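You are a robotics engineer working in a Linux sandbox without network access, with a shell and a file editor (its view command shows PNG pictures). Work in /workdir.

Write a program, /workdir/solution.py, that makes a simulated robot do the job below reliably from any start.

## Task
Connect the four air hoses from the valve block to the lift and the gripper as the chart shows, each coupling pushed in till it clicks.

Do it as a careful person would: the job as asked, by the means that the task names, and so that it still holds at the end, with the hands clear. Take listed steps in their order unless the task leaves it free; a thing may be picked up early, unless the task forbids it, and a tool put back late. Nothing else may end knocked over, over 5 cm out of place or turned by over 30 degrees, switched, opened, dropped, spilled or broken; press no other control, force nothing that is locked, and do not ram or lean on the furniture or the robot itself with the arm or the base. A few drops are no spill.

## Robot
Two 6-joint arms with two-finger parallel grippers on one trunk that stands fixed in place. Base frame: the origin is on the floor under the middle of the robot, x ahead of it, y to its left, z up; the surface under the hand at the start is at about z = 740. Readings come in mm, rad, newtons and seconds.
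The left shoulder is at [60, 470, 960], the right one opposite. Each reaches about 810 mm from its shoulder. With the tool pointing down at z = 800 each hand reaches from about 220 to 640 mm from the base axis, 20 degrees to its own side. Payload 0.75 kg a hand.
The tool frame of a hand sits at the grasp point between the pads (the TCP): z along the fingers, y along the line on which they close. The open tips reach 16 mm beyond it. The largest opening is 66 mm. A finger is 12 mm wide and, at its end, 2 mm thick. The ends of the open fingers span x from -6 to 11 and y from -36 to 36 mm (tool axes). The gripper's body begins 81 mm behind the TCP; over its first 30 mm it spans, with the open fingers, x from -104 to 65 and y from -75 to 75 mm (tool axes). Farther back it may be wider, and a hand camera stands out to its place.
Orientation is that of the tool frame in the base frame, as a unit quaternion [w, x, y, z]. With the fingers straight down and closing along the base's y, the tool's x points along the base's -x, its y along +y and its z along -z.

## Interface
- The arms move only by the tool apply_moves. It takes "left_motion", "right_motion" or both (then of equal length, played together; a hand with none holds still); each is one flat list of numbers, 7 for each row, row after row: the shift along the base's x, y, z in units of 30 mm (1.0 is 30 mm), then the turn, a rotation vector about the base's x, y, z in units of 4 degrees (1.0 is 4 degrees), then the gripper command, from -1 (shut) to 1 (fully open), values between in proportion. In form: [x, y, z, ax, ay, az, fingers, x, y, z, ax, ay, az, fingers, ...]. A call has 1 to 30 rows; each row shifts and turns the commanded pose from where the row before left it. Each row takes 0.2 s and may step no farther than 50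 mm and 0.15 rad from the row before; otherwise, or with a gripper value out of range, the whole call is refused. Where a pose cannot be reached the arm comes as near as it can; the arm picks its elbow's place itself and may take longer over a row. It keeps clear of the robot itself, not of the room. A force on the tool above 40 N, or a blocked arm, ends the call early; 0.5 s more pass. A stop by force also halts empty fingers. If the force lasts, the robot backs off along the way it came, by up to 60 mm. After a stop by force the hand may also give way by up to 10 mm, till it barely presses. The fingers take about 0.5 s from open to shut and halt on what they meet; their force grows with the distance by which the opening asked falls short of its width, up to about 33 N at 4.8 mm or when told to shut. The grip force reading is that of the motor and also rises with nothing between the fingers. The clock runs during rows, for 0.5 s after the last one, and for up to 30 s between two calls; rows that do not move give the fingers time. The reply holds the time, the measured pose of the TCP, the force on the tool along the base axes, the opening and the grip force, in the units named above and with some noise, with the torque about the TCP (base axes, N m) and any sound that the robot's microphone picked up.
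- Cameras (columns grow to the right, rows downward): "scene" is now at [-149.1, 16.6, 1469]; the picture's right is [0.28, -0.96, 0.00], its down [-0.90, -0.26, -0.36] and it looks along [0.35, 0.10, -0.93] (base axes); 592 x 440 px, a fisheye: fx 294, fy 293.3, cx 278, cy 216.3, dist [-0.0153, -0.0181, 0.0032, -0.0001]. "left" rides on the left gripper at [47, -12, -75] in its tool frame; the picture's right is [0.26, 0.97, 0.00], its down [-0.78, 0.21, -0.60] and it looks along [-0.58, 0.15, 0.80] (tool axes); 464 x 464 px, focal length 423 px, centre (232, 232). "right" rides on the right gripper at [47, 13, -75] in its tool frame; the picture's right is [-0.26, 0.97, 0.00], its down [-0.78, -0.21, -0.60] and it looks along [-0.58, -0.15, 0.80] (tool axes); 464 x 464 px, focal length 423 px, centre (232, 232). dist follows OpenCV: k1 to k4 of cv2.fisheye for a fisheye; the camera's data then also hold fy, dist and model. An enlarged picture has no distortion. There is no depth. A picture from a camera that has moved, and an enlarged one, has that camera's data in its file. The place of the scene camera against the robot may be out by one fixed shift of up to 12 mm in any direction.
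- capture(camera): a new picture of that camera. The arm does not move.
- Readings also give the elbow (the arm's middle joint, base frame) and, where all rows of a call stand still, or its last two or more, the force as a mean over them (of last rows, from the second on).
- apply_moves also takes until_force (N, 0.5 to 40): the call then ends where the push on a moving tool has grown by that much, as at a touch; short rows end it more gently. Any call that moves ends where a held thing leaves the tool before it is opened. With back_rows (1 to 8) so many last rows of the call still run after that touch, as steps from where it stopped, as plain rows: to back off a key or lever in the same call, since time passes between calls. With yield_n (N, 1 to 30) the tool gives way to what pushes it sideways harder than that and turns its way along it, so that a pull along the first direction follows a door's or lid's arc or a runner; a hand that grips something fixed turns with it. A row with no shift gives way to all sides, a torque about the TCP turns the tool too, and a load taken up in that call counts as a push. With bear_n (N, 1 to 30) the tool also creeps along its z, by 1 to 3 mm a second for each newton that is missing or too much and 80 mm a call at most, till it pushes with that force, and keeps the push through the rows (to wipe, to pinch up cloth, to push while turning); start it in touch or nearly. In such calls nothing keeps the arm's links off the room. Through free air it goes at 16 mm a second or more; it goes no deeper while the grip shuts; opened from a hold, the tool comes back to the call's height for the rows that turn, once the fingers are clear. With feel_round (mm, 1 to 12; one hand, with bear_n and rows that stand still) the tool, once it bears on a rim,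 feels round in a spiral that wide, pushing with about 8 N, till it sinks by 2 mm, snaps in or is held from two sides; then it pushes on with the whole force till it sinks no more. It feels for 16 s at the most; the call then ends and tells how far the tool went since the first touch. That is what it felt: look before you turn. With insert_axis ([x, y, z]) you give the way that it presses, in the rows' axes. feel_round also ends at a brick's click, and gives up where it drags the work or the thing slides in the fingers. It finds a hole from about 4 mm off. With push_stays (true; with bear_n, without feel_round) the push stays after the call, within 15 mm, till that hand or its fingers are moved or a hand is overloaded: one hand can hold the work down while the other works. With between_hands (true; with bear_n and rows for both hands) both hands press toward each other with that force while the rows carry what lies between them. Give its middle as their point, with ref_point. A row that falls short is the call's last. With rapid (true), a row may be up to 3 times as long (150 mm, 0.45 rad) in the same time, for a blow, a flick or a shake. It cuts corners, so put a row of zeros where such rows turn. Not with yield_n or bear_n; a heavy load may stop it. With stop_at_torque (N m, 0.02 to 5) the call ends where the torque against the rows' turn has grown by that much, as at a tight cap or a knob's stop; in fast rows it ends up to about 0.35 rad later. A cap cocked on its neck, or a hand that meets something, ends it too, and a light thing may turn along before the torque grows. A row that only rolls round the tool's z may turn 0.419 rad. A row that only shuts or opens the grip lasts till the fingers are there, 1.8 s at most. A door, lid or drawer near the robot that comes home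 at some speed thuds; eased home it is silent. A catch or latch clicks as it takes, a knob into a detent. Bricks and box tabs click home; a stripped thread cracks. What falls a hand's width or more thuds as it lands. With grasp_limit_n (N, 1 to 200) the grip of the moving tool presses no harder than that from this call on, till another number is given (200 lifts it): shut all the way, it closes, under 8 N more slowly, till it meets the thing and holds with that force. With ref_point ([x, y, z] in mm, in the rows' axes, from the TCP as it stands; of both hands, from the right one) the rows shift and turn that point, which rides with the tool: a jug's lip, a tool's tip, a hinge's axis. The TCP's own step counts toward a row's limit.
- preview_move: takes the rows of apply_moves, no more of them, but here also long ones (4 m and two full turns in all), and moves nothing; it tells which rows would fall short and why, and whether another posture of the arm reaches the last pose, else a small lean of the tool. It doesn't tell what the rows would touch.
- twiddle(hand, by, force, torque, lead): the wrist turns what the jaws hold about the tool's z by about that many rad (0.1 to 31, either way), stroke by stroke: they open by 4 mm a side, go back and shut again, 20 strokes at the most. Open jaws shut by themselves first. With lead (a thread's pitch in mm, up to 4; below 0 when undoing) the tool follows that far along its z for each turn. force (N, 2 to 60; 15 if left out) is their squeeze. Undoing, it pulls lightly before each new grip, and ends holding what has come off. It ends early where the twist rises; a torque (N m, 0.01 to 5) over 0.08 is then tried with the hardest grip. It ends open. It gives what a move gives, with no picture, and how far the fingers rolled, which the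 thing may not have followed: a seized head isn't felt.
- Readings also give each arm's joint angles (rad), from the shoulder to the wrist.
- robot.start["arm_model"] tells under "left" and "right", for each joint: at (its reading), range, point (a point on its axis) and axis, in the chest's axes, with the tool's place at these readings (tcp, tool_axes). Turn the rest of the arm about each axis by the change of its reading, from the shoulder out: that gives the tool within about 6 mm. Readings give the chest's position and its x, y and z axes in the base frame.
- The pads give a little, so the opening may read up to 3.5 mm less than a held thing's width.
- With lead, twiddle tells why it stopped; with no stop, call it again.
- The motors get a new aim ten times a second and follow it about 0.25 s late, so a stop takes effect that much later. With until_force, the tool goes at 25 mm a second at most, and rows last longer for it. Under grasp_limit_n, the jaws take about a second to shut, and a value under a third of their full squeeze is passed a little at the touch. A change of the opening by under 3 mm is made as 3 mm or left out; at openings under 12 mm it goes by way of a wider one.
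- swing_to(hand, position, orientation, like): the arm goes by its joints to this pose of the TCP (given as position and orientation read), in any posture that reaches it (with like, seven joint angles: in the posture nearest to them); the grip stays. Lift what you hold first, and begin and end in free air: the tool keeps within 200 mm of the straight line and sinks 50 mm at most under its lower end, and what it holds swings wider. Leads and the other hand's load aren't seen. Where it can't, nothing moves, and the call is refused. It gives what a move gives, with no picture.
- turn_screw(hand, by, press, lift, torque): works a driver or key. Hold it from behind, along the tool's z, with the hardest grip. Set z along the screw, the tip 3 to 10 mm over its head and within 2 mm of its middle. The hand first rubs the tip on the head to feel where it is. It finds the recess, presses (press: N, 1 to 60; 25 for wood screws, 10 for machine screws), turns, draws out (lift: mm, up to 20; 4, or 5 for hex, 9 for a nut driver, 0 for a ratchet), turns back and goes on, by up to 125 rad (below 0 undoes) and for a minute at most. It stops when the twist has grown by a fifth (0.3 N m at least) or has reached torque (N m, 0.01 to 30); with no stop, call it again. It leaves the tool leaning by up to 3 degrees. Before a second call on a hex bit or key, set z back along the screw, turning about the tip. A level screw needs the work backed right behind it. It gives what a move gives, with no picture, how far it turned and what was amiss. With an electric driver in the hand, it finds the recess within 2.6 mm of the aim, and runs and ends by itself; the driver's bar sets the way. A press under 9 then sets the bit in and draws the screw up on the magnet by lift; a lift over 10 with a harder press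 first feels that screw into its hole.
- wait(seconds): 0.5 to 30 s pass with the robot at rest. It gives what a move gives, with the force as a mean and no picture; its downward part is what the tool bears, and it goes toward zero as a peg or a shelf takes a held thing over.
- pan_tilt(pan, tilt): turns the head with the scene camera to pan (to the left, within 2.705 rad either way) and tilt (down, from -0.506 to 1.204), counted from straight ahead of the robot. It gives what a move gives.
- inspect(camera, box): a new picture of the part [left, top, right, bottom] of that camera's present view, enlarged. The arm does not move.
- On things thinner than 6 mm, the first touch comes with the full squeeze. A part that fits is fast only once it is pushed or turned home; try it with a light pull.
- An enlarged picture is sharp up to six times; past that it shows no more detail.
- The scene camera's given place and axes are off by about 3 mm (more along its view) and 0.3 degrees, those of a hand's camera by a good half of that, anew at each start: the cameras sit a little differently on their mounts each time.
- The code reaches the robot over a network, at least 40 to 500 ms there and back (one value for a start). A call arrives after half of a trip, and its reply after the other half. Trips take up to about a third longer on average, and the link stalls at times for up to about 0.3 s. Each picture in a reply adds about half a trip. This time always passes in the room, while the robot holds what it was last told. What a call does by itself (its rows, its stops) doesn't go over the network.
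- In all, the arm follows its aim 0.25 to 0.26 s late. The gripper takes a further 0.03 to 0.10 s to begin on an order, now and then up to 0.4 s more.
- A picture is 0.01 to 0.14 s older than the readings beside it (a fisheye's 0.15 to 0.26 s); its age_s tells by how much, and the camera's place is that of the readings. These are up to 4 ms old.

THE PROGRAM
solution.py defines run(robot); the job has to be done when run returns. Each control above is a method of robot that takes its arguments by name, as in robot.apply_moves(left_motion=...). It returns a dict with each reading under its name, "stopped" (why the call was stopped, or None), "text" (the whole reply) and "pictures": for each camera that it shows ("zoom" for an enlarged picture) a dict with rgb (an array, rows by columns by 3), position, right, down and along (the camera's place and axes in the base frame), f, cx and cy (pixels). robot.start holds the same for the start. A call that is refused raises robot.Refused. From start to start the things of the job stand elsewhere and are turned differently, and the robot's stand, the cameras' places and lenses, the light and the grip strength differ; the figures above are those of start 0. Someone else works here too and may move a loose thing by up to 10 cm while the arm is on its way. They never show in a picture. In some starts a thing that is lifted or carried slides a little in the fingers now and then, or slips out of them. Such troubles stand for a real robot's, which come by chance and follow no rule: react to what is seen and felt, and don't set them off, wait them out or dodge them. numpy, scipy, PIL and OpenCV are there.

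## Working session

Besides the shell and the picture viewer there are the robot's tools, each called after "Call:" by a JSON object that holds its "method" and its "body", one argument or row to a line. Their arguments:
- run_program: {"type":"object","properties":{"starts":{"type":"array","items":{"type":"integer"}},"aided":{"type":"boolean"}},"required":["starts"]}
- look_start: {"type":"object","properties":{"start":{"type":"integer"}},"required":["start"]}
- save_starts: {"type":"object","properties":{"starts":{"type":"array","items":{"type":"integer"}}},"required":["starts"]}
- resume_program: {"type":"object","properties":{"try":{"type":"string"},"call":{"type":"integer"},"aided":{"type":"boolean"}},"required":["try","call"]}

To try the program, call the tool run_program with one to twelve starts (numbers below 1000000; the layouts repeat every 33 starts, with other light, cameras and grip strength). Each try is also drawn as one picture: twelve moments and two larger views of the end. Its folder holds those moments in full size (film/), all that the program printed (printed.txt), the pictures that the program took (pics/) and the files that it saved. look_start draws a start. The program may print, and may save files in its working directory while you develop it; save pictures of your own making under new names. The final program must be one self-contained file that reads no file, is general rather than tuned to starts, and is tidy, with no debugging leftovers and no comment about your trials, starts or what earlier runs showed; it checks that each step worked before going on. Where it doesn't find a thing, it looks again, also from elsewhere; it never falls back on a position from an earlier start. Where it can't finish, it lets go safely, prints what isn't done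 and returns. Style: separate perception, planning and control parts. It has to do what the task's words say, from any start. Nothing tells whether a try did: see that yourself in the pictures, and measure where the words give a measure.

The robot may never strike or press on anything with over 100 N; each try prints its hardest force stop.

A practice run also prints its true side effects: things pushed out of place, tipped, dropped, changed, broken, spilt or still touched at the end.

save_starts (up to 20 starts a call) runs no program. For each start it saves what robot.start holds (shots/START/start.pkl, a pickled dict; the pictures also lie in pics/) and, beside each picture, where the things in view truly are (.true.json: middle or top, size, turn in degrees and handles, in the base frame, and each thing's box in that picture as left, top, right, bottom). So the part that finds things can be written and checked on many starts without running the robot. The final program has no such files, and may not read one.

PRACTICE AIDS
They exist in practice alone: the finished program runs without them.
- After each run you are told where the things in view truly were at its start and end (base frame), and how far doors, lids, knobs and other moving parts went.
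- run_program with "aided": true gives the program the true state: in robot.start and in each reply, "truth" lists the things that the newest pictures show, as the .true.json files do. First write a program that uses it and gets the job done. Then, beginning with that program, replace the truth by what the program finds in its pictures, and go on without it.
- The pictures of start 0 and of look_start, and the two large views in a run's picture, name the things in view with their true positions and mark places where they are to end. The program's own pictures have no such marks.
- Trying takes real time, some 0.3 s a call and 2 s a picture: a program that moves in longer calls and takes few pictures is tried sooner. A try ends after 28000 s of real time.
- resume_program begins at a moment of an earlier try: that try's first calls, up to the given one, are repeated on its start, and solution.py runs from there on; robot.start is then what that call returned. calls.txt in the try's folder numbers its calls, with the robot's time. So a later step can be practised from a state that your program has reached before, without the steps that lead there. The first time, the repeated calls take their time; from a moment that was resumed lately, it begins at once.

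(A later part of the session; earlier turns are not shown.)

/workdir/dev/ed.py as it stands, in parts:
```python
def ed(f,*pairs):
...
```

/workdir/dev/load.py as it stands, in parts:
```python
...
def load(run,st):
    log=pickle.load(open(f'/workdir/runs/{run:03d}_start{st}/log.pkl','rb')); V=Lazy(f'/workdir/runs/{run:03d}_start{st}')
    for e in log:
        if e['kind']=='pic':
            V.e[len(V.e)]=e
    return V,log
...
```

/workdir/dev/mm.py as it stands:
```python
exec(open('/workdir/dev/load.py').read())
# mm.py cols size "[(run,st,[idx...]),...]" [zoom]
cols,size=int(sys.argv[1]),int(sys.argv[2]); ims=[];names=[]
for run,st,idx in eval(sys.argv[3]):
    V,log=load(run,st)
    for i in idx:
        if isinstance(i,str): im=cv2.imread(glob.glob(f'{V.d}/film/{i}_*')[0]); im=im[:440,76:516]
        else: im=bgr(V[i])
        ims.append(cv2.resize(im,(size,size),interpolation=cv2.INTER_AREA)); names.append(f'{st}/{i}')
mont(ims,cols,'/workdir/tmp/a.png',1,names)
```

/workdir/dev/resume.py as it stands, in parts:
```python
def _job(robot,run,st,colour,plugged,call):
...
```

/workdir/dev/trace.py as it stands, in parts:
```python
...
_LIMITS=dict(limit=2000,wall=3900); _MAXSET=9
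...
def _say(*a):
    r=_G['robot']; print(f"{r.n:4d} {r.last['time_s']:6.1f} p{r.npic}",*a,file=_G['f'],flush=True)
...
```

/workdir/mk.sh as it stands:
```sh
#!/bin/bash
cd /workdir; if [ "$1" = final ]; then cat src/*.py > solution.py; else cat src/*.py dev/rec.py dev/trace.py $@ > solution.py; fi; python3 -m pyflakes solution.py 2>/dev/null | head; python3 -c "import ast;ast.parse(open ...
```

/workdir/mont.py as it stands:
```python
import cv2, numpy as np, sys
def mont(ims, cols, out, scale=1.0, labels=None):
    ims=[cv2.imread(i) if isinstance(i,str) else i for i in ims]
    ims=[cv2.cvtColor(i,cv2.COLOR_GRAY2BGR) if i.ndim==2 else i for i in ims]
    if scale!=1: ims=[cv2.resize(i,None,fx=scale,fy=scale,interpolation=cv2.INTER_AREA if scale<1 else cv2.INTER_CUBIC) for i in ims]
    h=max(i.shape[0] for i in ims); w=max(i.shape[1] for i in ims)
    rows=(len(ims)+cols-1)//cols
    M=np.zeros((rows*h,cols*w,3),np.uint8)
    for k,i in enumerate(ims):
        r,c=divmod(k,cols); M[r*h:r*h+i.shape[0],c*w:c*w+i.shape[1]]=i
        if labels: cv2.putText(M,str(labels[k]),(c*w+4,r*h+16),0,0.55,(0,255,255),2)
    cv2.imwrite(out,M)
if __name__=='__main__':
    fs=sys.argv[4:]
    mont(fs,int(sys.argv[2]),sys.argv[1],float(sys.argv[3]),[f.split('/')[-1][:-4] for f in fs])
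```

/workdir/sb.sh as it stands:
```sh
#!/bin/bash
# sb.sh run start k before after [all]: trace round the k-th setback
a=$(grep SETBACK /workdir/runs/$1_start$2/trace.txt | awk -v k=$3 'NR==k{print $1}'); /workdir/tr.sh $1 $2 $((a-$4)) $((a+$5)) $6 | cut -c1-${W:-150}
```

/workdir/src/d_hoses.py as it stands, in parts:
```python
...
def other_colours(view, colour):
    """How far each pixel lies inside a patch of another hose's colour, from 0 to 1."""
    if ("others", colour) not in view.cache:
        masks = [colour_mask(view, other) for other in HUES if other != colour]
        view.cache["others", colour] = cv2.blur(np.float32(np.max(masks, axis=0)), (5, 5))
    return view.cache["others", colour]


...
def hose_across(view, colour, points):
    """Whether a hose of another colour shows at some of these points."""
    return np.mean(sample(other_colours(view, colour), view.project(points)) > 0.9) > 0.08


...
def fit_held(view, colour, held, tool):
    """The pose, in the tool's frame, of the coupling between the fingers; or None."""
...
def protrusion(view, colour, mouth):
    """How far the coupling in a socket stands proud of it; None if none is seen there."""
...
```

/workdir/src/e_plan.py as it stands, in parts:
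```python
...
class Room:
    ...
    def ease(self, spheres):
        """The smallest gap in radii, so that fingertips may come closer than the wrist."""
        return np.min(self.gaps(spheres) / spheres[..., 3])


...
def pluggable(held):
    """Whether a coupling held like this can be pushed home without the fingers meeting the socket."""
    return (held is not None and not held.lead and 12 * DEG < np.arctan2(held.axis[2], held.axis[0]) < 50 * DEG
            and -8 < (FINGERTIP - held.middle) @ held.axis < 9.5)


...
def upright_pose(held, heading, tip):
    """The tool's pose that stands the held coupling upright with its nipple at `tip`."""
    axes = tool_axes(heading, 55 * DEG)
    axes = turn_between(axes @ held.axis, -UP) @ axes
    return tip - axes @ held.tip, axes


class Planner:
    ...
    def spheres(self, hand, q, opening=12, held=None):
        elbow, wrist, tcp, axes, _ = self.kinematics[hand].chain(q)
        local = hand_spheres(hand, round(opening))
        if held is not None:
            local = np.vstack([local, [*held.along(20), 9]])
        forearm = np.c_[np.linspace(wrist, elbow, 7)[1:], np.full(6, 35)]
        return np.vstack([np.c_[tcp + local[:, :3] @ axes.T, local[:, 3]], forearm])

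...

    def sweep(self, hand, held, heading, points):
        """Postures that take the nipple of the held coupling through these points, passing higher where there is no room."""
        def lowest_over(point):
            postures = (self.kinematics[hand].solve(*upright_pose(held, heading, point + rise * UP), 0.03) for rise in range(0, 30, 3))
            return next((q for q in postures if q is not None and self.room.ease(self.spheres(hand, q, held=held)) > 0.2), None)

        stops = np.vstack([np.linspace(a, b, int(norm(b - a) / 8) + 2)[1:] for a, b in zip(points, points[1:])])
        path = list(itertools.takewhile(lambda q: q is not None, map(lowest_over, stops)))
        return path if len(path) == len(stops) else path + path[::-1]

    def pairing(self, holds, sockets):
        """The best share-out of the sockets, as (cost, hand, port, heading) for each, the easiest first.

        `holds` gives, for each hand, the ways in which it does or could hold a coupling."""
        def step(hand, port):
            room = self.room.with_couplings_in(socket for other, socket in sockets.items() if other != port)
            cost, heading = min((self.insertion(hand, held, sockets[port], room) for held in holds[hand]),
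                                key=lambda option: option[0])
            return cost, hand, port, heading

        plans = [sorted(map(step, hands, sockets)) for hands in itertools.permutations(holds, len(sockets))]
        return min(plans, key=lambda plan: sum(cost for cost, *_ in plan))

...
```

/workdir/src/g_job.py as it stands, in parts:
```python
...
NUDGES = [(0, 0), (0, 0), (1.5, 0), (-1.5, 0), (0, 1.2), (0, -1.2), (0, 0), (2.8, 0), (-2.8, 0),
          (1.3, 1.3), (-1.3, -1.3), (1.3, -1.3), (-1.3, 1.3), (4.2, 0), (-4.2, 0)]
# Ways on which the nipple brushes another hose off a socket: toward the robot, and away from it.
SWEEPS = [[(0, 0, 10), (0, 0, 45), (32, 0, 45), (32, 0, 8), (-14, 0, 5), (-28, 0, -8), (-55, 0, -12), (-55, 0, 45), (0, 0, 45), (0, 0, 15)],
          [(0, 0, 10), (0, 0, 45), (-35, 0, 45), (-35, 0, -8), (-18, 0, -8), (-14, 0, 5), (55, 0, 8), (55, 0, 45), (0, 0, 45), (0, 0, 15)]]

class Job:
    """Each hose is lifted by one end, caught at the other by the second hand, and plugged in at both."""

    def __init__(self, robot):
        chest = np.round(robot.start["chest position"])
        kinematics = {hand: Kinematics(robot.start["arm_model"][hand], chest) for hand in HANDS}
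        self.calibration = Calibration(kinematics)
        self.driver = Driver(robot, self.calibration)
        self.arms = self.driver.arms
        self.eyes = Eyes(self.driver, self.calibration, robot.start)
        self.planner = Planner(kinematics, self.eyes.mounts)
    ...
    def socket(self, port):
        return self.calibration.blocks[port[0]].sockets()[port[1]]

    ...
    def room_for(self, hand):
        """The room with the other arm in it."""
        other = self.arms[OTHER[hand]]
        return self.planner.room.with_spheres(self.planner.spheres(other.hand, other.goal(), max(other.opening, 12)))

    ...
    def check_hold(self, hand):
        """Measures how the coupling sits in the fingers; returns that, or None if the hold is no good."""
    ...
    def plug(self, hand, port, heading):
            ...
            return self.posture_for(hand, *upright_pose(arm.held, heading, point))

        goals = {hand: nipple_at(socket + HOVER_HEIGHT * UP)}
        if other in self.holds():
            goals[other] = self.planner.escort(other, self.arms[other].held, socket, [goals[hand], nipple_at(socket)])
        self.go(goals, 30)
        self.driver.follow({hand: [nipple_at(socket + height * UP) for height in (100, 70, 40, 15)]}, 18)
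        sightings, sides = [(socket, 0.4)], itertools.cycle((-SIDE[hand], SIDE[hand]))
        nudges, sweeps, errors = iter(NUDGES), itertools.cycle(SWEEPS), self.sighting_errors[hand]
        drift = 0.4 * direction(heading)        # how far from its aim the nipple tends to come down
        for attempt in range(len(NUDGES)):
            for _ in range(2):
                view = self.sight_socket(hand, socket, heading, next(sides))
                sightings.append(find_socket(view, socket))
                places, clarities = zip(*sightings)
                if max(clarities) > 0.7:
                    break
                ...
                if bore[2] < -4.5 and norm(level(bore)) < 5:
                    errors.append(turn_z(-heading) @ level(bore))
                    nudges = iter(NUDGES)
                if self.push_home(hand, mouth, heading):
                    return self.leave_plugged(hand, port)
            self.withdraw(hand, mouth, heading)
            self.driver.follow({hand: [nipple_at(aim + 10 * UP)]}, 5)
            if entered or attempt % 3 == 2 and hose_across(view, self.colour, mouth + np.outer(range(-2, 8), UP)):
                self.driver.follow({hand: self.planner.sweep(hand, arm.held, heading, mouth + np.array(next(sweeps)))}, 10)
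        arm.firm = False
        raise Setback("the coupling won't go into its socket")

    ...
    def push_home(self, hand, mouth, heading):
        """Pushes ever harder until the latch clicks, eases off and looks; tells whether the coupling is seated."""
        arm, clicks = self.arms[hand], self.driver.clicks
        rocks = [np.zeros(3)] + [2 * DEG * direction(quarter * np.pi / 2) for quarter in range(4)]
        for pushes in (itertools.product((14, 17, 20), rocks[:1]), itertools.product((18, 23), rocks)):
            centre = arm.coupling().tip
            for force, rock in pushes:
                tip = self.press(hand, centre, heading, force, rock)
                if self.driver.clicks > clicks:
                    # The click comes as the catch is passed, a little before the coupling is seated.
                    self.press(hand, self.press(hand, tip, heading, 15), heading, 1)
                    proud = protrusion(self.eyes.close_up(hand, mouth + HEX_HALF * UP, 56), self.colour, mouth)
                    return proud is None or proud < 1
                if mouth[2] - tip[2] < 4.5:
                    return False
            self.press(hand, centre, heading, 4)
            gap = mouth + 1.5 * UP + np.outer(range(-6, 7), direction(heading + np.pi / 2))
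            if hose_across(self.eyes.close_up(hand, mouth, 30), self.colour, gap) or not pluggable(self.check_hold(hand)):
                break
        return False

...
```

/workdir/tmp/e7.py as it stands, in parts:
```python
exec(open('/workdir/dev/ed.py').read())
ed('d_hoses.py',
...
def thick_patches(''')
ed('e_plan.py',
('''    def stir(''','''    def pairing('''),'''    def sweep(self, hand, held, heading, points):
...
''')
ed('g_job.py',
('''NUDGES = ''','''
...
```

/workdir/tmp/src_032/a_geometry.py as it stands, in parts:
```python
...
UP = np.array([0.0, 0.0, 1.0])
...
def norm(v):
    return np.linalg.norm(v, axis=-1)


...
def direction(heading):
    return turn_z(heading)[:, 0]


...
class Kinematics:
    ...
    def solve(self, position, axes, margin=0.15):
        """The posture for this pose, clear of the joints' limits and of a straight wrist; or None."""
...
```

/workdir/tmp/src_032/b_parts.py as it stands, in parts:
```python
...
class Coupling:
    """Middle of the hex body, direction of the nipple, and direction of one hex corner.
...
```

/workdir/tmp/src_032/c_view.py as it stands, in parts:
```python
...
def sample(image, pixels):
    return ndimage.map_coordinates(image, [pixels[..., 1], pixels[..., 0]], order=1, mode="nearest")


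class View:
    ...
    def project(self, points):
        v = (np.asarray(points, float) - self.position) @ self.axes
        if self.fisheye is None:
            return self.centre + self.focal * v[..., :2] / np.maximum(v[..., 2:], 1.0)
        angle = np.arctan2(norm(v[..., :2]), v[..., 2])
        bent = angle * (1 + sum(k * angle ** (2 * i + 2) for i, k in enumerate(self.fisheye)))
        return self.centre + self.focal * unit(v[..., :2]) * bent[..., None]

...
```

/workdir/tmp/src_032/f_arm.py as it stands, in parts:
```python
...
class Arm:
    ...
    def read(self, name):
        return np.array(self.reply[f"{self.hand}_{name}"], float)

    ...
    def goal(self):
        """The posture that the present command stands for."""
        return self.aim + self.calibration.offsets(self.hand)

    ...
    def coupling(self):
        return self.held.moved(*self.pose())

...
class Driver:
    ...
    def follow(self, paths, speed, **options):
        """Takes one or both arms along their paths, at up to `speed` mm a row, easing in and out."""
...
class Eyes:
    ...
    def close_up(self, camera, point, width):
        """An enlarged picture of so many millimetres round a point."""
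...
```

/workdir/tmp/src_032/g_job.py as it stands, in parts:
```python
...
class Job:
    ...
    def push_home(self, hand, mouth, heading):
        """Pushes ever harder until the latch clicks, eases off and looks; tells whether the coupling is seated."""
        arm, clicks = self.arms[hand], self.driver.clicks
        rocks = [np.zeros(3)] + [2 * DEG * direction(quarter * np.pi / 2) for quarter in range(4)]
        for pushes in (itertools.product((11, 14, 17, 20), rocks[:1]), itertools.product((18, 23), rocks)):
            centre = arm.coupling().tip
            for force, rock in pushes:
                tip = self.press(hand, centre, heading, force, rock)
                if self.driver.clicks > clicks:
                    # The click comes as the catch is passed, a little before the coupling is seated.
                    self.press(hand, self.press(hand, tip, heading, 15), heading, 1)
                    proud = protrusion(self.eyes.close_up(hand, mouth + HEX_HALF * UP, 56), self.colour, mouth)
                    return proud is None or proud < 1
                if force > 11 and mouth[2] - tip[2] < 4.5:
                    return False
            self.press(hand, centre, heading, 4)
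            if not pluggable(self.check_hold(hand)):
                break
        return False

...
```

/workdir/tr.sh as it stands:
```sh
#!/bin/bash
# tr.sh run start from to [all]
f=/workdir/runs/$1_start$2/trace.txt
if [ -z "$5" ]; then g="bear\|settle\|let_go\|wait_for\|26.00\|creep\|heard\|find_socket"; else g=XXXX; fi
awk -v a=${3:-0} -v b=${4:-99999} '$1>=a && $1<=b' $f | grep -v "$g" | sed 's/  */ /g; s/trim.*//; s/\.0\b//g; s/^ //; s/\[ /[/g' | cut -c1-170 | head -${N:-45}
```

```bash
cd /workdir; cat > tmp/e8.py <<'E'
exec(open('/workdir/dev/ed.py').read())
ed('e_plan.py','def sweep(self, hand, held, heading, points):','def sweep(self, hand, held, heading, points, room):',
'q is not None and self.room.ease(self.spheres(hand, q, held=held)) > 0.2), None)','q is not None and room.ease(self.spheres(hand, q, held=held)) > 0.2), None)')
ed('g_job.py','''                self.driver.follow({hand: self.planner.sweep(hand, arm.held, heading, mouth + np.array(next(sweeps)))}, 10)
''','''                path = self.planner.sweep(hand, arm.held, heading, mouth + np.array(next(sweeps)), self.room_for(hand))
                self.driver.follow({hand: path}, 10)
''')
E
python3 tmp/e8.py; sed -n 60,72p src/b_parts.py; cat > tmp/r2.py <<'E'
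def _run(robot):
    job=_job(robot,32,ST,'blue',['red'],CALL)
    for a in job.arms.values(): a.adrift=False
    _LIMITS['limit']=400; robot.limit=robot.start['time_s']+330
    f=job.driver.follow; s=job.socket(('valve',2))
    def g(paths,speed,**k):
        if speed!=10: return f(paths,speed,**k)
        p=paths['left']; job.eyes.close_up('right',s,170)
        for part in (p[:int(len(p)*.58)],p[int(len(p)*.58):int(len(p)*.85)],p[int(len(p)*.85):]):
            f({'left':part},speed); job.eyes.close_up('right',s,170); _say('tip',job.arms['left'].coupling().tip-s)
    job.driver.follow=g
    try: job.plug('left',('valve',2),-0.68)
    except Setback as e: print(e)
E
(echo "ST,CALL=245,157"; cat dev/resume.py tmp/r2.py) > tmp/x.py; ./mk.sh tmp/x.py
```

```text
    def boxes(self):
        axes = turn_z(self.yaw)
        parts = [Box(self.to_world([(x0 + x1) / 2, (y0 + y1) / 2, top - 50]), axes, [(x1 - x0) / 2, (y1 - y0) / 2, 50])
                 for x0, x1, y0, y1, top in self.shape["boxes"]]
        return parts + [Box(socket - 10 * UP, axes, [8, 8, 10]) for socket in self.sockets()]


class Chart:
    """The leaning card. Each row has a valve port's number, a coloured bar and where the hose goes."""

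    ROWS = (193, 139, 85, 31)
    NUMBER, BAR, GOAL = (-177, -123), (-123, 41), (41, 197)
```

Call:
{"method": "resume_program", "body": {
  "try": "032_start245",
  "call": 157
}}

```text
start 245: the program ran to its end; ended at 543 s after 78 calls; force stops 0; side effects: air blue hose b is still touched; picture: runs/034_start245/film.png
truly, at the start (base frame, mm): yellow hose middle [456.0, 265.0, 743.0]; yellow coupling middle [365.0, 331.0, 746.0], turned -113.0 degrees; yellow coupling middle [345.0, 283.0, 746.0], turned -113.0 degrees; green hose middle [499.0, -309.0, 743.0]; green coupling middle [388.0, -308.0, 746.0], turned -77.0 degrees; green coupling middle [399.0, -358.0, 746.0], turned -77.0 degrees; blue hose middle [453.0, 124.0, 743.0]; blue coupling middle [353.0, 174.0, 746.0], turned -103.0 degrees; blue coupling middle [341.0, 123.0, 746.0], turned -103.0 degrees; red hose middle [448.0, -482.0, 743.0]; red coupling middle [338.0, -461.0, 746.0], turned -87.0 degrees; red coupling middle [341.0, -513.0, 746.0], turned -87.0 degrees; hose chart middle [714.0, -180.0, 873.0], turned -81.0 degrees
truly, at the end (base frame, mm): yellow hose middle [456.0, 265.0, 743.0]; yellow coupling middle [365.0, 331.0, 746.0], turned -113.0 degrees; yellow coupling middle [345.0, 283.0, 746.0], turned -113.0 degrees; green hose middle [499.0, -309.0, 743.0]; green coupling middle [388.0, -308.0, 746.0], turned -77.0 degrees; blue hose middle [441.0, -203.0, 905.0]; blue coupling middle [484.0, -115.0, 808.0], turned -134.0 degrees; blue coupling middle [337.0, -242.0, 955.0], turned 40.0 degrees; red hose middle [422.0, -111.0, 823.0]; red coupling middle [484.0, -165.0, 808.0], turned -64.0 degrees; hose chart middle [714.0, -180.0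, 873.0], turned -81.0 degrees
```

```bash
cd /workdir; grep -v "settle\|creep\|feel_begin" runs/034_start245/trace.txt | sed 's/  */ /g; s/rot\[[^]]*\]//' | cut -c1-130; python3 -c "
exec(open('dev/load.py').read()); V,l=load(34,245); print(len(V))"; python3 dev/mm.py 5 330 "[(34,245,range(1,$(grep END runs/034_start245/trace.txt | sed 's/.* p\([0-9]*\) END.*/\1/')))]"
```

```text
 2 387.9 p1 plug left (valve 2) -0.68
 7 402.1 p2 hose_across V1 blue -> False 
 7 402.1 p2 check_hold left -> C[ 4.5 -0.9 13.1][0.88 0. 0.47] tilt27.8 along1.4 tip[28.4 -0.8 25.6]
 8 402.1 p3 find_socket V2 [ 488.1 -116.6 798.3] -> ([ 488.2 -118. 798.1] ) [ 0.1 -1.4 -0.3]
 10 406.0 p4 hose_across V3 blue -> False 
 10 406.0 p4 check_hold left -> C[ 4.5 -0.9 13. ][0.88 0. 0.47] tilt28.0 along1.4 tip[28.3 -0.8 25.7]
 11 406.0 p5 find_socket V4 [ 488.1 -116.6 798.3] -> ([ 485.9 -117.3 799.1] ) [-2.2 -0.7 0.8]
 16 418.2 p5 bear 4 d[ 0.9 -0.2 -2.2]  F[-1. 2. 5.] gap12.4 clk0 
 17 419.8 p5 bear 8 d[ 1.1 -0.1 -5. ]  F[-1. 2. 9.] gap12.4 clk0 
 17 419.8 p5 feel_for_bore True
 18 421.4 p5 bear 11 d[ 1.1 -0.3 -8.4]  F[-3. 3. 12.] gap12.4 clk0 
 19 423.1 p5 bear 14 d[ 1.6 -0.5 -9.1]  F[-2. 3. 15.] gap12.4 clk0 
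 20 424.7 p5 bear 17 d[ 1.8 -0.5 -9.9]  F[-1. 3. 18.] gap12.4 clk0 
 21 426.3 p5 bear 20 d[ 1.8 -0.6 -11.5]  F[ 0. 0. 19.] gap12.4 clk0 
 22 428.0 p5 bear 4 d[ 1.5 -0.9 -11.5]  F[-0. 1. 5.] gap12.4 clk0 
 23 428.0 p6 hose_across V5 blue -> False 
 24 428.0 p7 hose_across V6 blue -> False 
 24 428.0 p7 check_hold left -> C[ 4.2 -0.9 12.8][0.89 0. 0.45] tilt26.7 along1.7 tip[28.3 -0.9 24.9]
 25 431.1 p7 bear 18 d[ 1.5 -0.2 -11.3]  F[-1. 2. 18.] gap12.4 clk0 
 26 432.7 p7 bear 18 d[ 1.1 0.2 -11.3]  F[ 0. 1. 17.] gap12.4 clk0 
 27 434.4 p7 bear 18 d[ 0.8 -0.1 -11.5]  F[-3. 4. 20.] gap12.4 clk0 
 28 436.0 p7 bear 18 d[ 1.8 -1. -11.7]  F[-1. 2. 19.] gap12.4 clk0 
 29 437.6 p7 bear 18 d[ 1.6 -0.4 -11.9]  F[ 1. -0. 16.] gap12.4 clk0 
 30 439.3 p7 bear 23 d[ 1.7 0.1 -12.2]  F[-1. 1. 23.] gap12.4 clk0 
 31 440.9 p7 bear 23 d[ 0.9 0.6 -12.7]  F[-1. 2. 22.] gap12.4 clk0 
 32 442.6 p7 bear 23 d[ 1.1 0.1 -13.2]  F[-3. 4. 25.] gap12.4 clk0 
 33 444.2 p7 bear 23 d[ 1.9 -1.2 -13.8]  F[-2. 4. 23.] gap12.4 clk0 
 34 445.9 p7 bear 23 d[ 2.3 -0.7 -14.1]  F[-0. 1. 22.] gap12.4 clk0 
 35 447.5 p7 bear 4 d[ 1.5 -0.9 -14. ]  F[ 1. -1. 6.] gap12.4 clk0 
 36 447.5 p8 hose_across V7 blue -> False 
 37 447.5 p9 hose_across V8 blue -> False 
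 37 447.5 p9 check_hold left -> C[ 1.9 -0.9 11.3][0.9 0. 0.43] tilt25.6 along4.4 tip[26.3 -0.8 23. ]
 37 447.5 p9 push_home left [ 486.5 -117.5 798.8] -0.68 -> False 
 37 447.5 p9 withdraw left [ 486.5 -117.5 798.8] -0.68
 38 450.5 p9 bear 0 d[ 0.8 -0.6 -11.2]  F[ 1. -2. -1.] gap12.4 clk0 
 39 452.2 p9 bear -3 d[ 0.7 -0.6 -10.2]  F[ 4. -6. -8.] gap12.4 clk0 
 40 453.8 p9 bear -6 d[ 0.5 -0.4 -10. ]  F[ 4. -6. -11.] gap12.4 clk0 
 41 455.4 p9 bear -9 d[ 1. -0.8 -5.9]  F[-1. 1. -8.] gap12.4 clk0 
 42 457.1 p9 bear -3 d[ 0.9 -0.7 -5.4]  F[ 2. -2. -7.] gap12.4 clk0 
 43 458.7 p9 bear -12 d[ 5.7 -6.8 23.8]  F[ 0. -1. -3.] gap12.4 clk0 
 44 461.4 p9 sweep left C[ 1.9 -0.9 11.3][0.9 0. 0.43] -0.68 -> 47
 48 471.6 p11 tip [-49.23 -1.41 -8.62]
 50 476.5 p12 tip [-34.17 0.09 43.72]
 52 480.6 p13 tip [-1.21 -0.26 13.37]
 54 483.6 p14 hose_across V13 blue -> False 
 54 483.6 p14 check_hold left -> C[ 1.9 -0.9 11.4][0.91 0. 0.42] tilt24.9 along4.3 tip[26.4 -0.8 22.8]
 55 483.6 p15 find_socket V14 [ 488.1 -116.6 798.3] -> ([ 490.9 -119.6 797.3] ) [ 2.8 -3. -1. ]
 58 489.9 p16 hose_across V15 blue -> False 
 58 489.9 p16 check_hold left -> C[ 1.9 -0.9 11.4][0.91 0. 0.42] tilt24.8 along4.3 tip[26.4 -0.8 22.7]
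 59 489.9 p17 find_socket V16 [ 488.1 -116.6 798.3] -> ([ 486.1 -117.2 798.8] ) [-2. -0.6 0.5]
 66 507.0 p17 bear 4 d[ 0.3 -0.1 -3.8]  F[-2. 3. 6.] gap12.4 clk0 
 67 508.6 p17 bear 8 d[ 0.2 0. -7.5]  F[ 0. -0. 7.] gap12.4 clk0 
 67 508.6 p17 feel_for_bore True
 68 510.3 p17 bear 11 d[ 0.4 0.1 -8.1]  F[ 0. 1. 11.] gap12.4 clk0 
 69 511.9 p17 bear 14 d[ 0.5 -0.3 -9.1]  F[-2. 4. 15.] gap12.4 clk0 
 70 513.5 p17 bear 17 d[ 0.7 -0.3 -9.6]  F[-2. 3. 18.] gap12.4 clk0 
 71 515.2 p17 ! heard: snap
 71 515.2 p17 bear 20 d[ 0.3 0.3 -14. ]  F[ 1. 0. 19.] gap12.4 clk1 
 72 516.9 p17 bear 15 d[ 0.6 -0.2 -14.2]  F[-6. 8. 19.] gap12.4 clk1 
 73 518.5 p17 bear 1 d[ 0.3 -0.4 -14.3]  F[-3. 4. 4.] gap12.4 clk1 
 74 518.5 p18 protrusion V17 blue [ 486.5 -117.4 798.8] -> -0.51 
 74 518.5 p18 push_home left [ 486.5 -117.4 798.8] -0.68 -> True 
 74 518.5 p18 let_go left
 75 520.8 p18 grip left 26.00 -> 26.50 miss[-0.2 0. -0.8]
 78 542.5 p18 END cpu 4 wall 350 plugged 3
18
```

View /workdir/tmp/a.png

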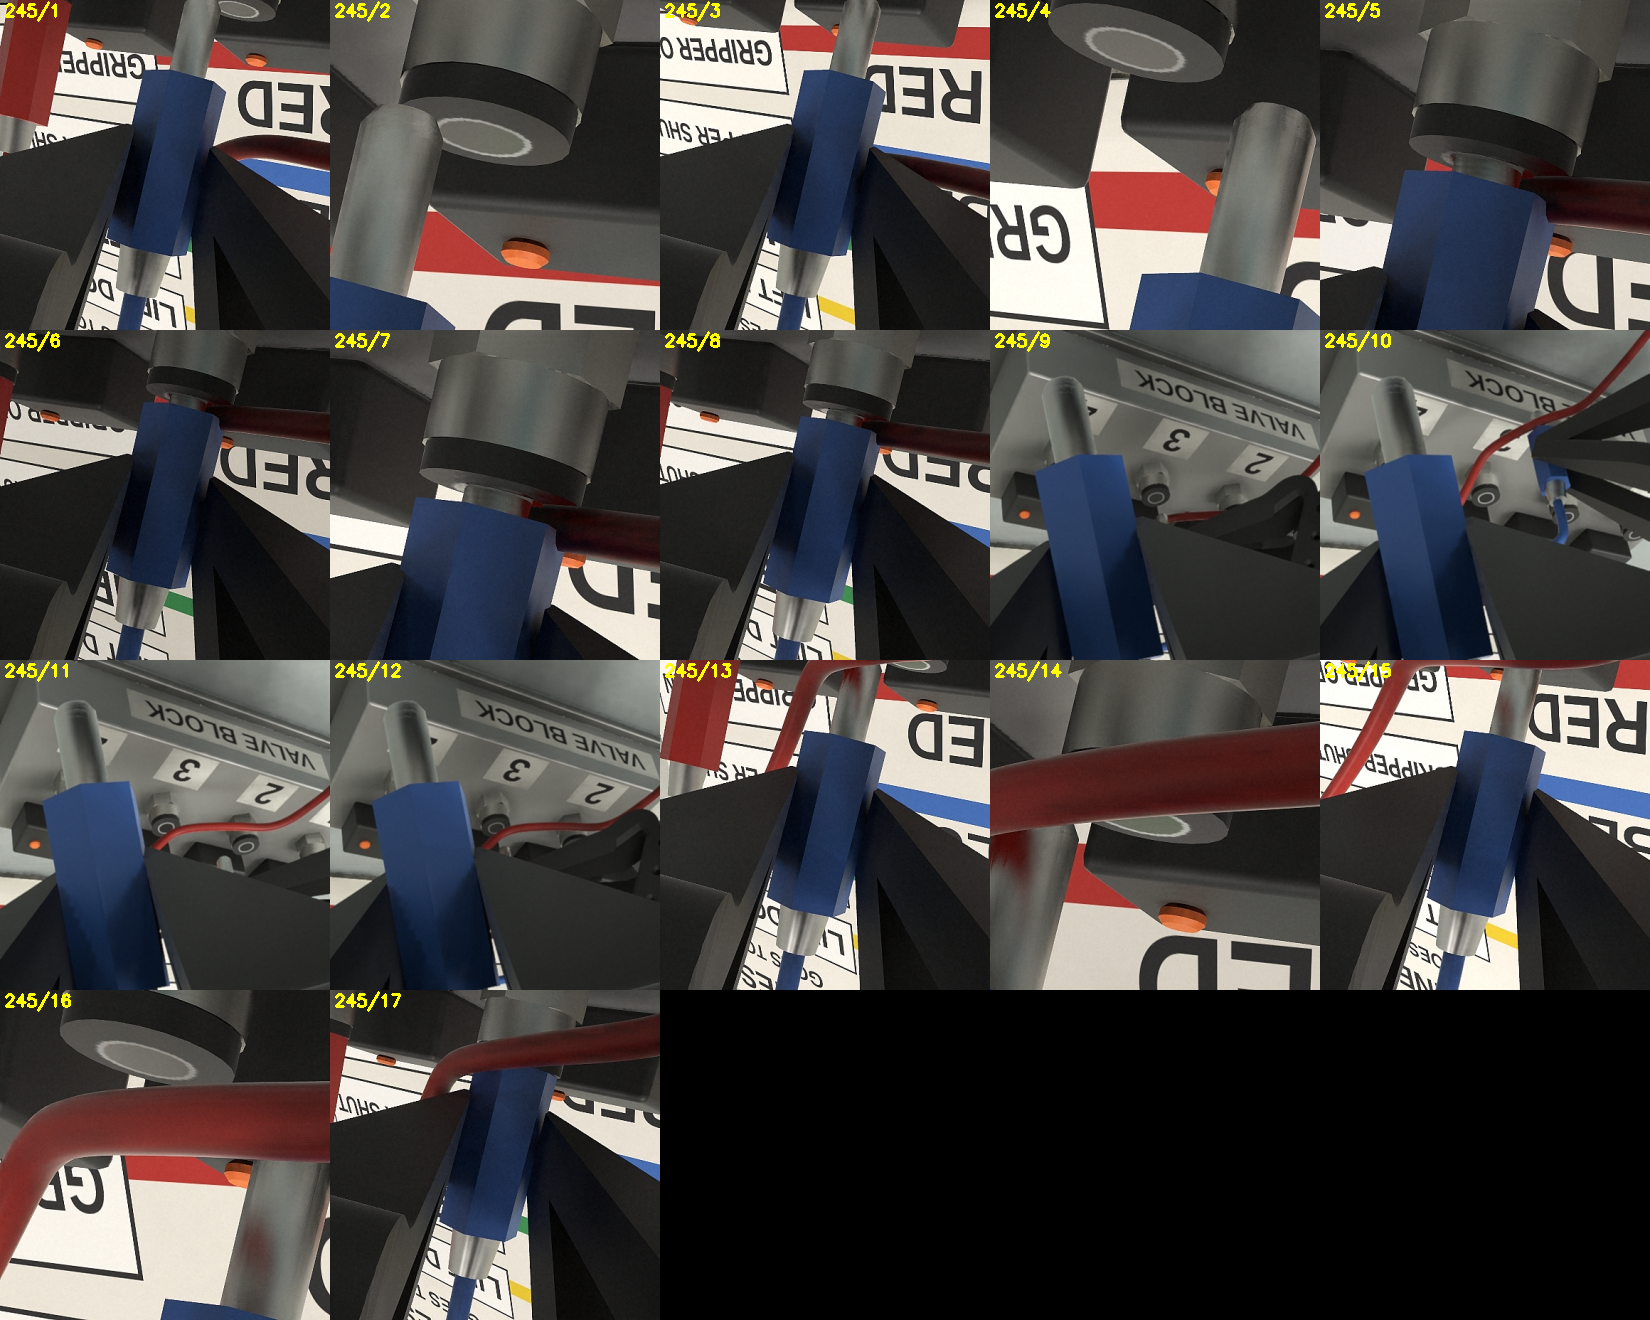

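```bash
cd /workdir; cat > tmp/e9.py <<'E'
exec(open('/workdir/dev/ed.py').read())
ed('e_plan.py',('''    def sweep(''','''    def pairing('''),'''    def sweep(self, hand, held, heading, socket, stroke, room):
        """Postures that take the nipple up from a socket, along a stroke (higher where there is no room) and back."""
        def lowest_over(point):
            poses = (upright_pose(held, heading, point + rise * UP) for rise in range(0, 15, 3))
            postures = (self.kinematics[hand].solve(*pose, 0.03) for pose in poses)
            return next((q for q in postures if q is not None and room.ease(self.spheres(hand, q, held=held)) > 0.2), None)

        way_up = [(0, 0, 12), (0, 0, 45)]
        corners = socket + [*way_up, (*stroke[0][:2], 45), *stroke, (*stroke[-1][:2], 45), *way_up[::-1]]
        points = np.vstack([np.linspace(a, b, int(norm(b - a) / 8) + 2)[1:] for a, b in zip(corners, corners[1:])])
        path = list(itertools.takewhile(lambda q: q is not None, map(lowest_over, points)))
        return path if len(path) == len(points) else path + path[::-1]

''')
ed('g_job.py',('''# Ways on which the nipple''','''

class Job'''),'''# Strokes of the nipple, in mm from a socket, that brush another hose off it.
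STROKES = [[(32, 0, 8), (-14, 0, 5), (-28, 0, -8), (-65, 0, -12)],
           [(30, 24, 8), (8, 24, 6), (6, 24, -9), (-65, 24, -12)],
           [(30, -24, 8), (8, -24, 6), (6, -24, -9), (-65, -24, -12)],
           [(-35, 0, -8), (-18, 0, -8), (-14, 0, 5), (55, 0, 8)]]
''',
'nudges, sweeps, errors = iter(NUDGES), itertools.cycle(SWEEPS),','nudges, strokes, errors = iter(NUDGES), itertools.cycle(STROKES),',
'''                path = self.planner.sweep(hand, arm.held, heading, mouth + np.array(next(sweeps)), self.room_for(hand))
                self.driver.follow({hand: path}, 10)
''','''                path = self.planner.sweep(hand, arm.held, heading, mouth, next(strokes), self.room_for(hand))
                self.driver.follow({hand: [*path, arm.goal()]}, 10)
''',
'''            gap = mouth + 1.5 * UP + np.outer(range(-6, 7), direction(heading + np.pi / 2))
''','''            gap = [mouth + aside * direction(heading + np.pi / 2) + height * UP for aside in range(-13, 14) for height in (1, 3, 5)]
''')
E
python3 tmp/e9.py; cat > tmp/t7.py <<'E'
exec(open('/workdir/dev/load.py').read())
for run,st,i,m,h in((34,245,5,[486.5,-117.5,798.8],-.68),(34,245,7,[486.5,-117.5,798.8],-.68),(32,245,63,[486.5,-117.5,798.8],-.68)):
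    V,_=load(run,st); v=V[i]; mouth=np.array(m)
    gap = [mouth + aside * direction(h + np.pi / 2) + height * UP for aside in range(-13, 14) for height in (1, 3, 5)]
    print(np.mean(sample(other_colours(v,'blue'),v.project(gap))>.9),hose_across(v,'blue',gap))
E
python3 tmp/t7.py; (echo "ST,CALL=239,162"; cat dev/resume.py tmp/r2.py) > tmp/x.py; ./mk.sh tmp/x.py
```

```text
0.024691358024691357 False
0.04938271604938271 False
0.14814814814814814 True
```

```bash
cd /workdir; for s in 243 261; do for k in 1 2 3; do W=130 N=14 ./sb.sh 032 $s $k 7 1 all; echo; done; done 2>/dev/null | sed 's/rot\[[^]]*\]//' | head -60; grep -n "protrusion\|press_again\|inspect_plugs" runs/032_start235/trace.txt | sed 's/  */ /g' | cut -c1-100
```

```text
345 743.4 p101 spread_hands 
347 748.2 p102 check_hold left -> C[3.5 -0.4 12.7][0.83 -0.01 0.55] tilt33.7 along2.7 tip[26. -0.7 27.6]
348 748.2 p103 check_hold right -> C[1.4 -0.6 11.7][0.85 -0. 0.53] tilt32 along4.9 tip[24.3 -0.6 26. ]
348 748.2 p103 plug right (valve 1) 0.16
351 758.9 p103 settle 1 miss[1.5 -1. -0. ] 
352 758.9 p104 check_hold right -> C[-9.7 -1.2 27.1][0.87 -0.01 0.49] tilt29.6 along6.9 tip[13.8 -1.4 40.4]
352 758.9 p104 SETBACK the coupling has shifted in the fingers
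352 758.9 p104 recover 



610 1233.3 p139 settle 3 miss[0.2 -0.3 1.3] 
611 1235.8 p139 creep right 7 -> None miss[0.7 -0.4 2.3]
612 1237.3 p139 grip right 0 -> 12.50 miss[1. 0.7 2.3]
613 1239.9 p139 ! stopped in row 10 (right hand): the held thing left the tool; the commanded pose is now the measured one
613 1239.9 p139 SETBACK stopped in row 10 (right hand): the held thing left the tool; the commanded pose is now the measured one
613 1239.9 p139 recover 
613 1239.9 p139 let_go left

664 1370.1 p156 bear 4 d[0. 0.8 -0.7]  F[-7. -6. 9.] gap11 clk6 
665 1371.6 p156 bear 8 d[0.2 0.9 -0.8]  F[-7. -7. 13.] gap11 clk6 
666 1373.1 p156 bear 11 d[0.1 0.9 -1. ]  F[-7. -7. 15.] gap11 clk6 
667 1374.6 p156 bear 4 d[0.4 1. -1. ]  F[-8. -7. 9.] gap11 clk6 
667 1374.6 p156 feel_for_bore False
667 1374.6 p156 withdraw right [534.3 -13.1 797. ] 0.33
668 1376.1 p156 bear 0 d[0.4 0.9 -0.7]  F[-3. -3. 1.] gap11 clk6 
670 1380.8 p156 settle 1 miss[-0. 0.2 -1.2] 
671 1380.8 p157 check_hold right -> C[2.3 0.7 13.7][0.9 0. 0.43] tilt25.2 along2.9 tip[26.8 0.8 25.1]
671 1380.8 p157 SETBACK the coupling has shifted in the fingers
671 1380.8 p157 recover 

687 1415.2 p161 bear 11 d[0.1 1.6 -1.2]  F[-1. -3. 13.] gap11 clk6 
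688 1416.7 p161 bear 4 d[-0.1 1.5 -1. ]  F[-2. -2. 7.] gap11 clk6 
688 1416.7 p161 feel_for_bore False
688 1416.7 p161 withdraw right [387.2 113.8 797.8] 1.58
689 1418.2 p161 bear 0 d[-0.1 1.5 -0.9]  F[-2. -2. 0.] gap11 clk6 
693 1427.4 p161 settle 3 miss[-1.4 -0.3 -1.5] 
694 1427.4 p162 check_hold right -> None tilt24.8 along2.6 tip[27.3 0.8 24.7]
694 1427.4 p162 SETBACK the coupling has shifted in the fingers
694 1427.4 p162 recover 

53: 103 212.7 p38 protrusion V37 yellow [291.3 154.7 796.6] -> -1.46 
74: 124 264.9 p42 protrusion V41 yellow [435. 132.4 797.7] -> -0.18 
115: 182 401.4 p61 protrusion V60 green [289.6 209.6 797.3] -> -0.30 
159: 222 475.6 p68 protrusion V67 green [435.5 81.8 796.1] -> 0.35 
215: 298 659.7 p93 protrusion V92 red [289. -11.7 796.5] -> -0.27 
253: 334 740.0 p99 protrusion V98 red [435.4 -17.5 796.3] -> -1.16 
310: 414 932.9 p124 protrusion V123 blue [433.9 33.3 797.8] -> -0.50 
336: 439 996.0 p128 protrusion V127 blue [290. -65.7 796.7] -> -1.27 
340: 442 1013.4 p128 inspect_plugs 0.80
341: 445 1013.4 p131 protrusion V130 yellow [434.4 132.6 796.5] -> -0.47 
342: 445 1013.4 p131 protrusion V128 yellow [289.7 153.7 796.5] -> 0.13 
343: 445 1013.4 p131 protrusion V130 green [434.3 82.6 796.5] -> 1.77 
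344: 445 1013.4 p131 protrusion V128 green [289.8 209.7 796.5] -> -0.54 
345: 445 1013.4 p131 protrusion V129 blue [289.5 -65.9 796.5] -> -0.64 
346: 445 1013.4 p131 protrusion V130 blue [434.2 32.6 796.5] -> -0.33 
347: 445 1013.4 p131 protrusion V130 red [434.1 -17.4 796.5] -> -0.52 
348: 445 1013.4 p131 protrusion V129 red [289.6 -9.9 796.5] -> -0.46 
351: 445 1013.4 p131 press_again (valve 1)
364: 461 1061.5 p132 inspect_plugs 1.20
365: 464 1061.5 p135 protrusion V134 yellow [434.4 132.6 796.5] -> -0.38 
366: 464 1061.5 p135 protrusion V132 yellow [289.7 153.7 796.5] -> -0.19 
367: 464 1061.5 p135 protrusion V134 green [434.3 82.6 796.5] -> -0.47 
368: 464 1061.5 p135 protrusion V132 green [289.8 209.7 796.5] -> -0.55 
369: 464 1061.5 p135 protrusion V133 blue [289.5 -65.9 796.5] -> -0.65 
370: 464 1061.5 p135 protrusion V134 blue [434.2 32.6 796.5] -> 5.38 
371: 464 1061.5 p135 protrusion V134 red [434.1 -17.4 796.5] -> -0.47 
372: 464 1061.5 p135 protrusion V133 red [289.6 -9.9 796.5] -> -0.36 
377: 464 1061.5 p135 press_again (valve 2)
388: 482 1114.6 p136 inspect_plugs 2.00
389: 485 1114.6 p139 protrusion V138 yellow [434.4 132.6 796.5] -> -0.39 
390: 485 1114.6 p139 protrusion V136 yellow [289.7 153.7 796.5] -> -0.17 
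391: 485 1114.6 p139 protrusion V138 green [434.3 82.6 796.5] -> -0.45 
392: 485 1114.6 p139 protrusion V136 green [289.8 209.7 796.5] -> -0.58 
393: 485 1114.6 p139 protrusion V137 blue [289.5 -65.9 796.5] -> -0.65 
394: 485 1114.6 p139 protrusion V138 blue [434.2 32.6 796.5] -> 1.15 
395: 485 1114.6 p139 protrusion V138 red [434.1 -17.4 796.5] -> -0.28 
396: 485 1114.6 p139 protrusion V137 red [289.6 -9.9 796.5] -> 0.15 
```

```bash
cd /workdir; cat > tmp/e9.py <<'E'
exec(open('/workdir/dev/ed.py').read())
ed('g_job.py',('''            gap = [mouth''','''                break
        return False'''),'''            if not pluggable(self.check_hold(hand)):
''')
E
python3 tmp/e9.py; cat > tmp/t7.py <<'E'
exec(open('/workdir/dev/load.py').read())
import re
arr=lambda s:np.array(s.split(),float)
for run,st,i,h in((32,243,103,'right'),(32,261,161,'right')):
    V,_=load(run,st); v=V[i]; held=Coupling(*v.e['held'][h]); new=fit_held(v,v.e['colour'],held,v.e['tool'][h]); print(held.tip,new and new.tip)
D=[]
for d in sorted(glob.glob('/workdir/runs/032*')+glob.glob('/workdir/runs/027*')):
    run,st=int(d.split('/')[-1][:3]),int(d.split('start')[-1]); V,_=load(run,st)
    for m in re.finditer(r'protrusion V(\d+) (\w+) \[(.*?)\] -> (\S+)',open(d+'/trace.txt').read()):
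        v=V[int(m[1])]; new=protrusion(v,m[2],arr(m[3])); old=eval(m[4])
        if new is None or old is None or abs(new-old)>0.4 or new>0.6: print(st,m[1],v.camera,m[2],old,new and round(new,2))
        else: D.append(new-old)
print(len(D),np.std(D))
E
python3 tmp/t7.py; python3 dev/mm.py 3 560 "[(32,235,[130,134,138]),(32,243,[103]),(32,261,[159,161])]"; (echo "ST,CALL=239,162"; cat dev/resume.py tmp/r2.py) > tmp/x.py; ./mk.sh tmp/x.py
```

```text
[24.32 -0.59 26.03] [24.53 -0.6  25.86]
[27.33  0.85 24.73] None
203 127 scene yellow 0.98 0.9
224 73 right green 1.41 1.35
228 124 scene yellow None None
228 123 scene yellow 0.84 0.81
228 163 scene yellow 1.36 1.33
228 162 scene blue 3.49 3.51
228 179 scene yellow 1.48 1.46
235 130 scene green 1.77 1.75
235 134 scene blue 5.38 1.39
235 138 scene blue 1.15 1.05
245 64 left blue 1.88 1.88
245 68 left blue 3.81 0.74
393 0.04383796625688507
```

View /workdir/tmp/a.png

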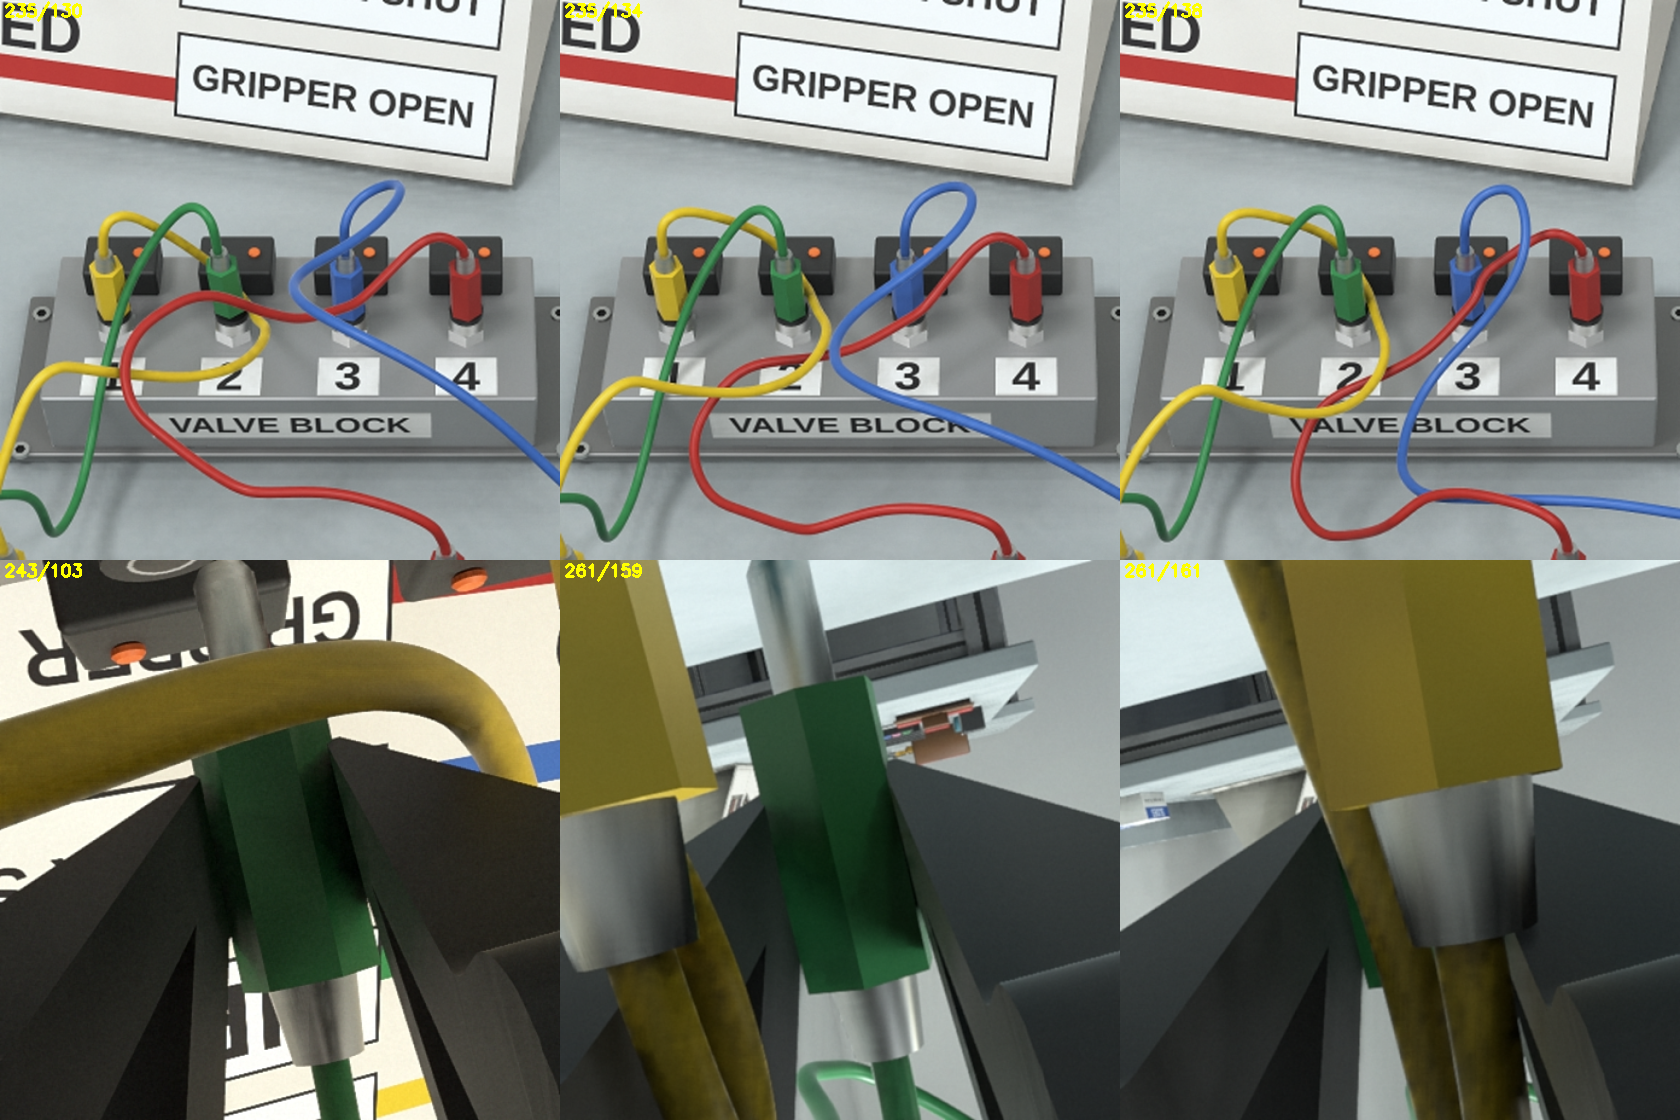

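Call:
{"method": "resume_program", "body": {
  "try": "032_start239",
  "call": 162
}}

```text
start 239: the program ran to its end; ended at 450 s after 33 calls; force stops 0; side effects: air blue hose b is still touched; picture: runs/035_start239/film.png
truly, at the start (base frame, mm): yellow hose middle [455.0, 217.0, 743.0]; yellow coupling middle [377.0, 298.0, 746.0], turned -123.0 degrees; yellow coupling middle [350.0, 254.0, 746.0], turned -119.0 degrees; green hose middle [444.0, -393.0, 743.0]; blue hose middle [463.0, 143.0, 744.0]; blue coupling middle [357.0, 170.0, 746.0], turned -92.0 degrees; blue coupling middle [352.0, 122.0, 746.0], turned -89.0 degrees; red hose middle [481.0, -572.0, 743.0]; red coupling middle [377.0, -533.0, 746.0], turned -124.0 degrees; hose chart middle [754.0, -74.0, 873.0], turned -97.0 degrees
truly, at the end (base frame, mm): yellow hose middle [455.0, 217.0, 743.0]; yellow coupling middle [377.0, 298.0, 746.0], turned -123.0 degrees; yellow coupling middle [350.0, 254.0, 746.0], turned -119.0 degrees; green hose middle [444.0, -393.0, 743.0]; green coupling middle [347.0, -338.0, 746.0], turned -107.0 degrees; green coupling middle [332.0, -388.0, 746.0], turned -107.0 degrees; blue hose middle [442.0, -202.0, 907.0]; blue coupling middle [483.0, -115.0, 808.0], turned -129.0 degrees; blue coupling middle [337.0, -244.0, 956.0], turned 38.0 degrees; red hose middle [434.0, -116.0, 822.0]; red coupling middle [484.0, -165.0, 808.0], turned -64.0 degrees
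```

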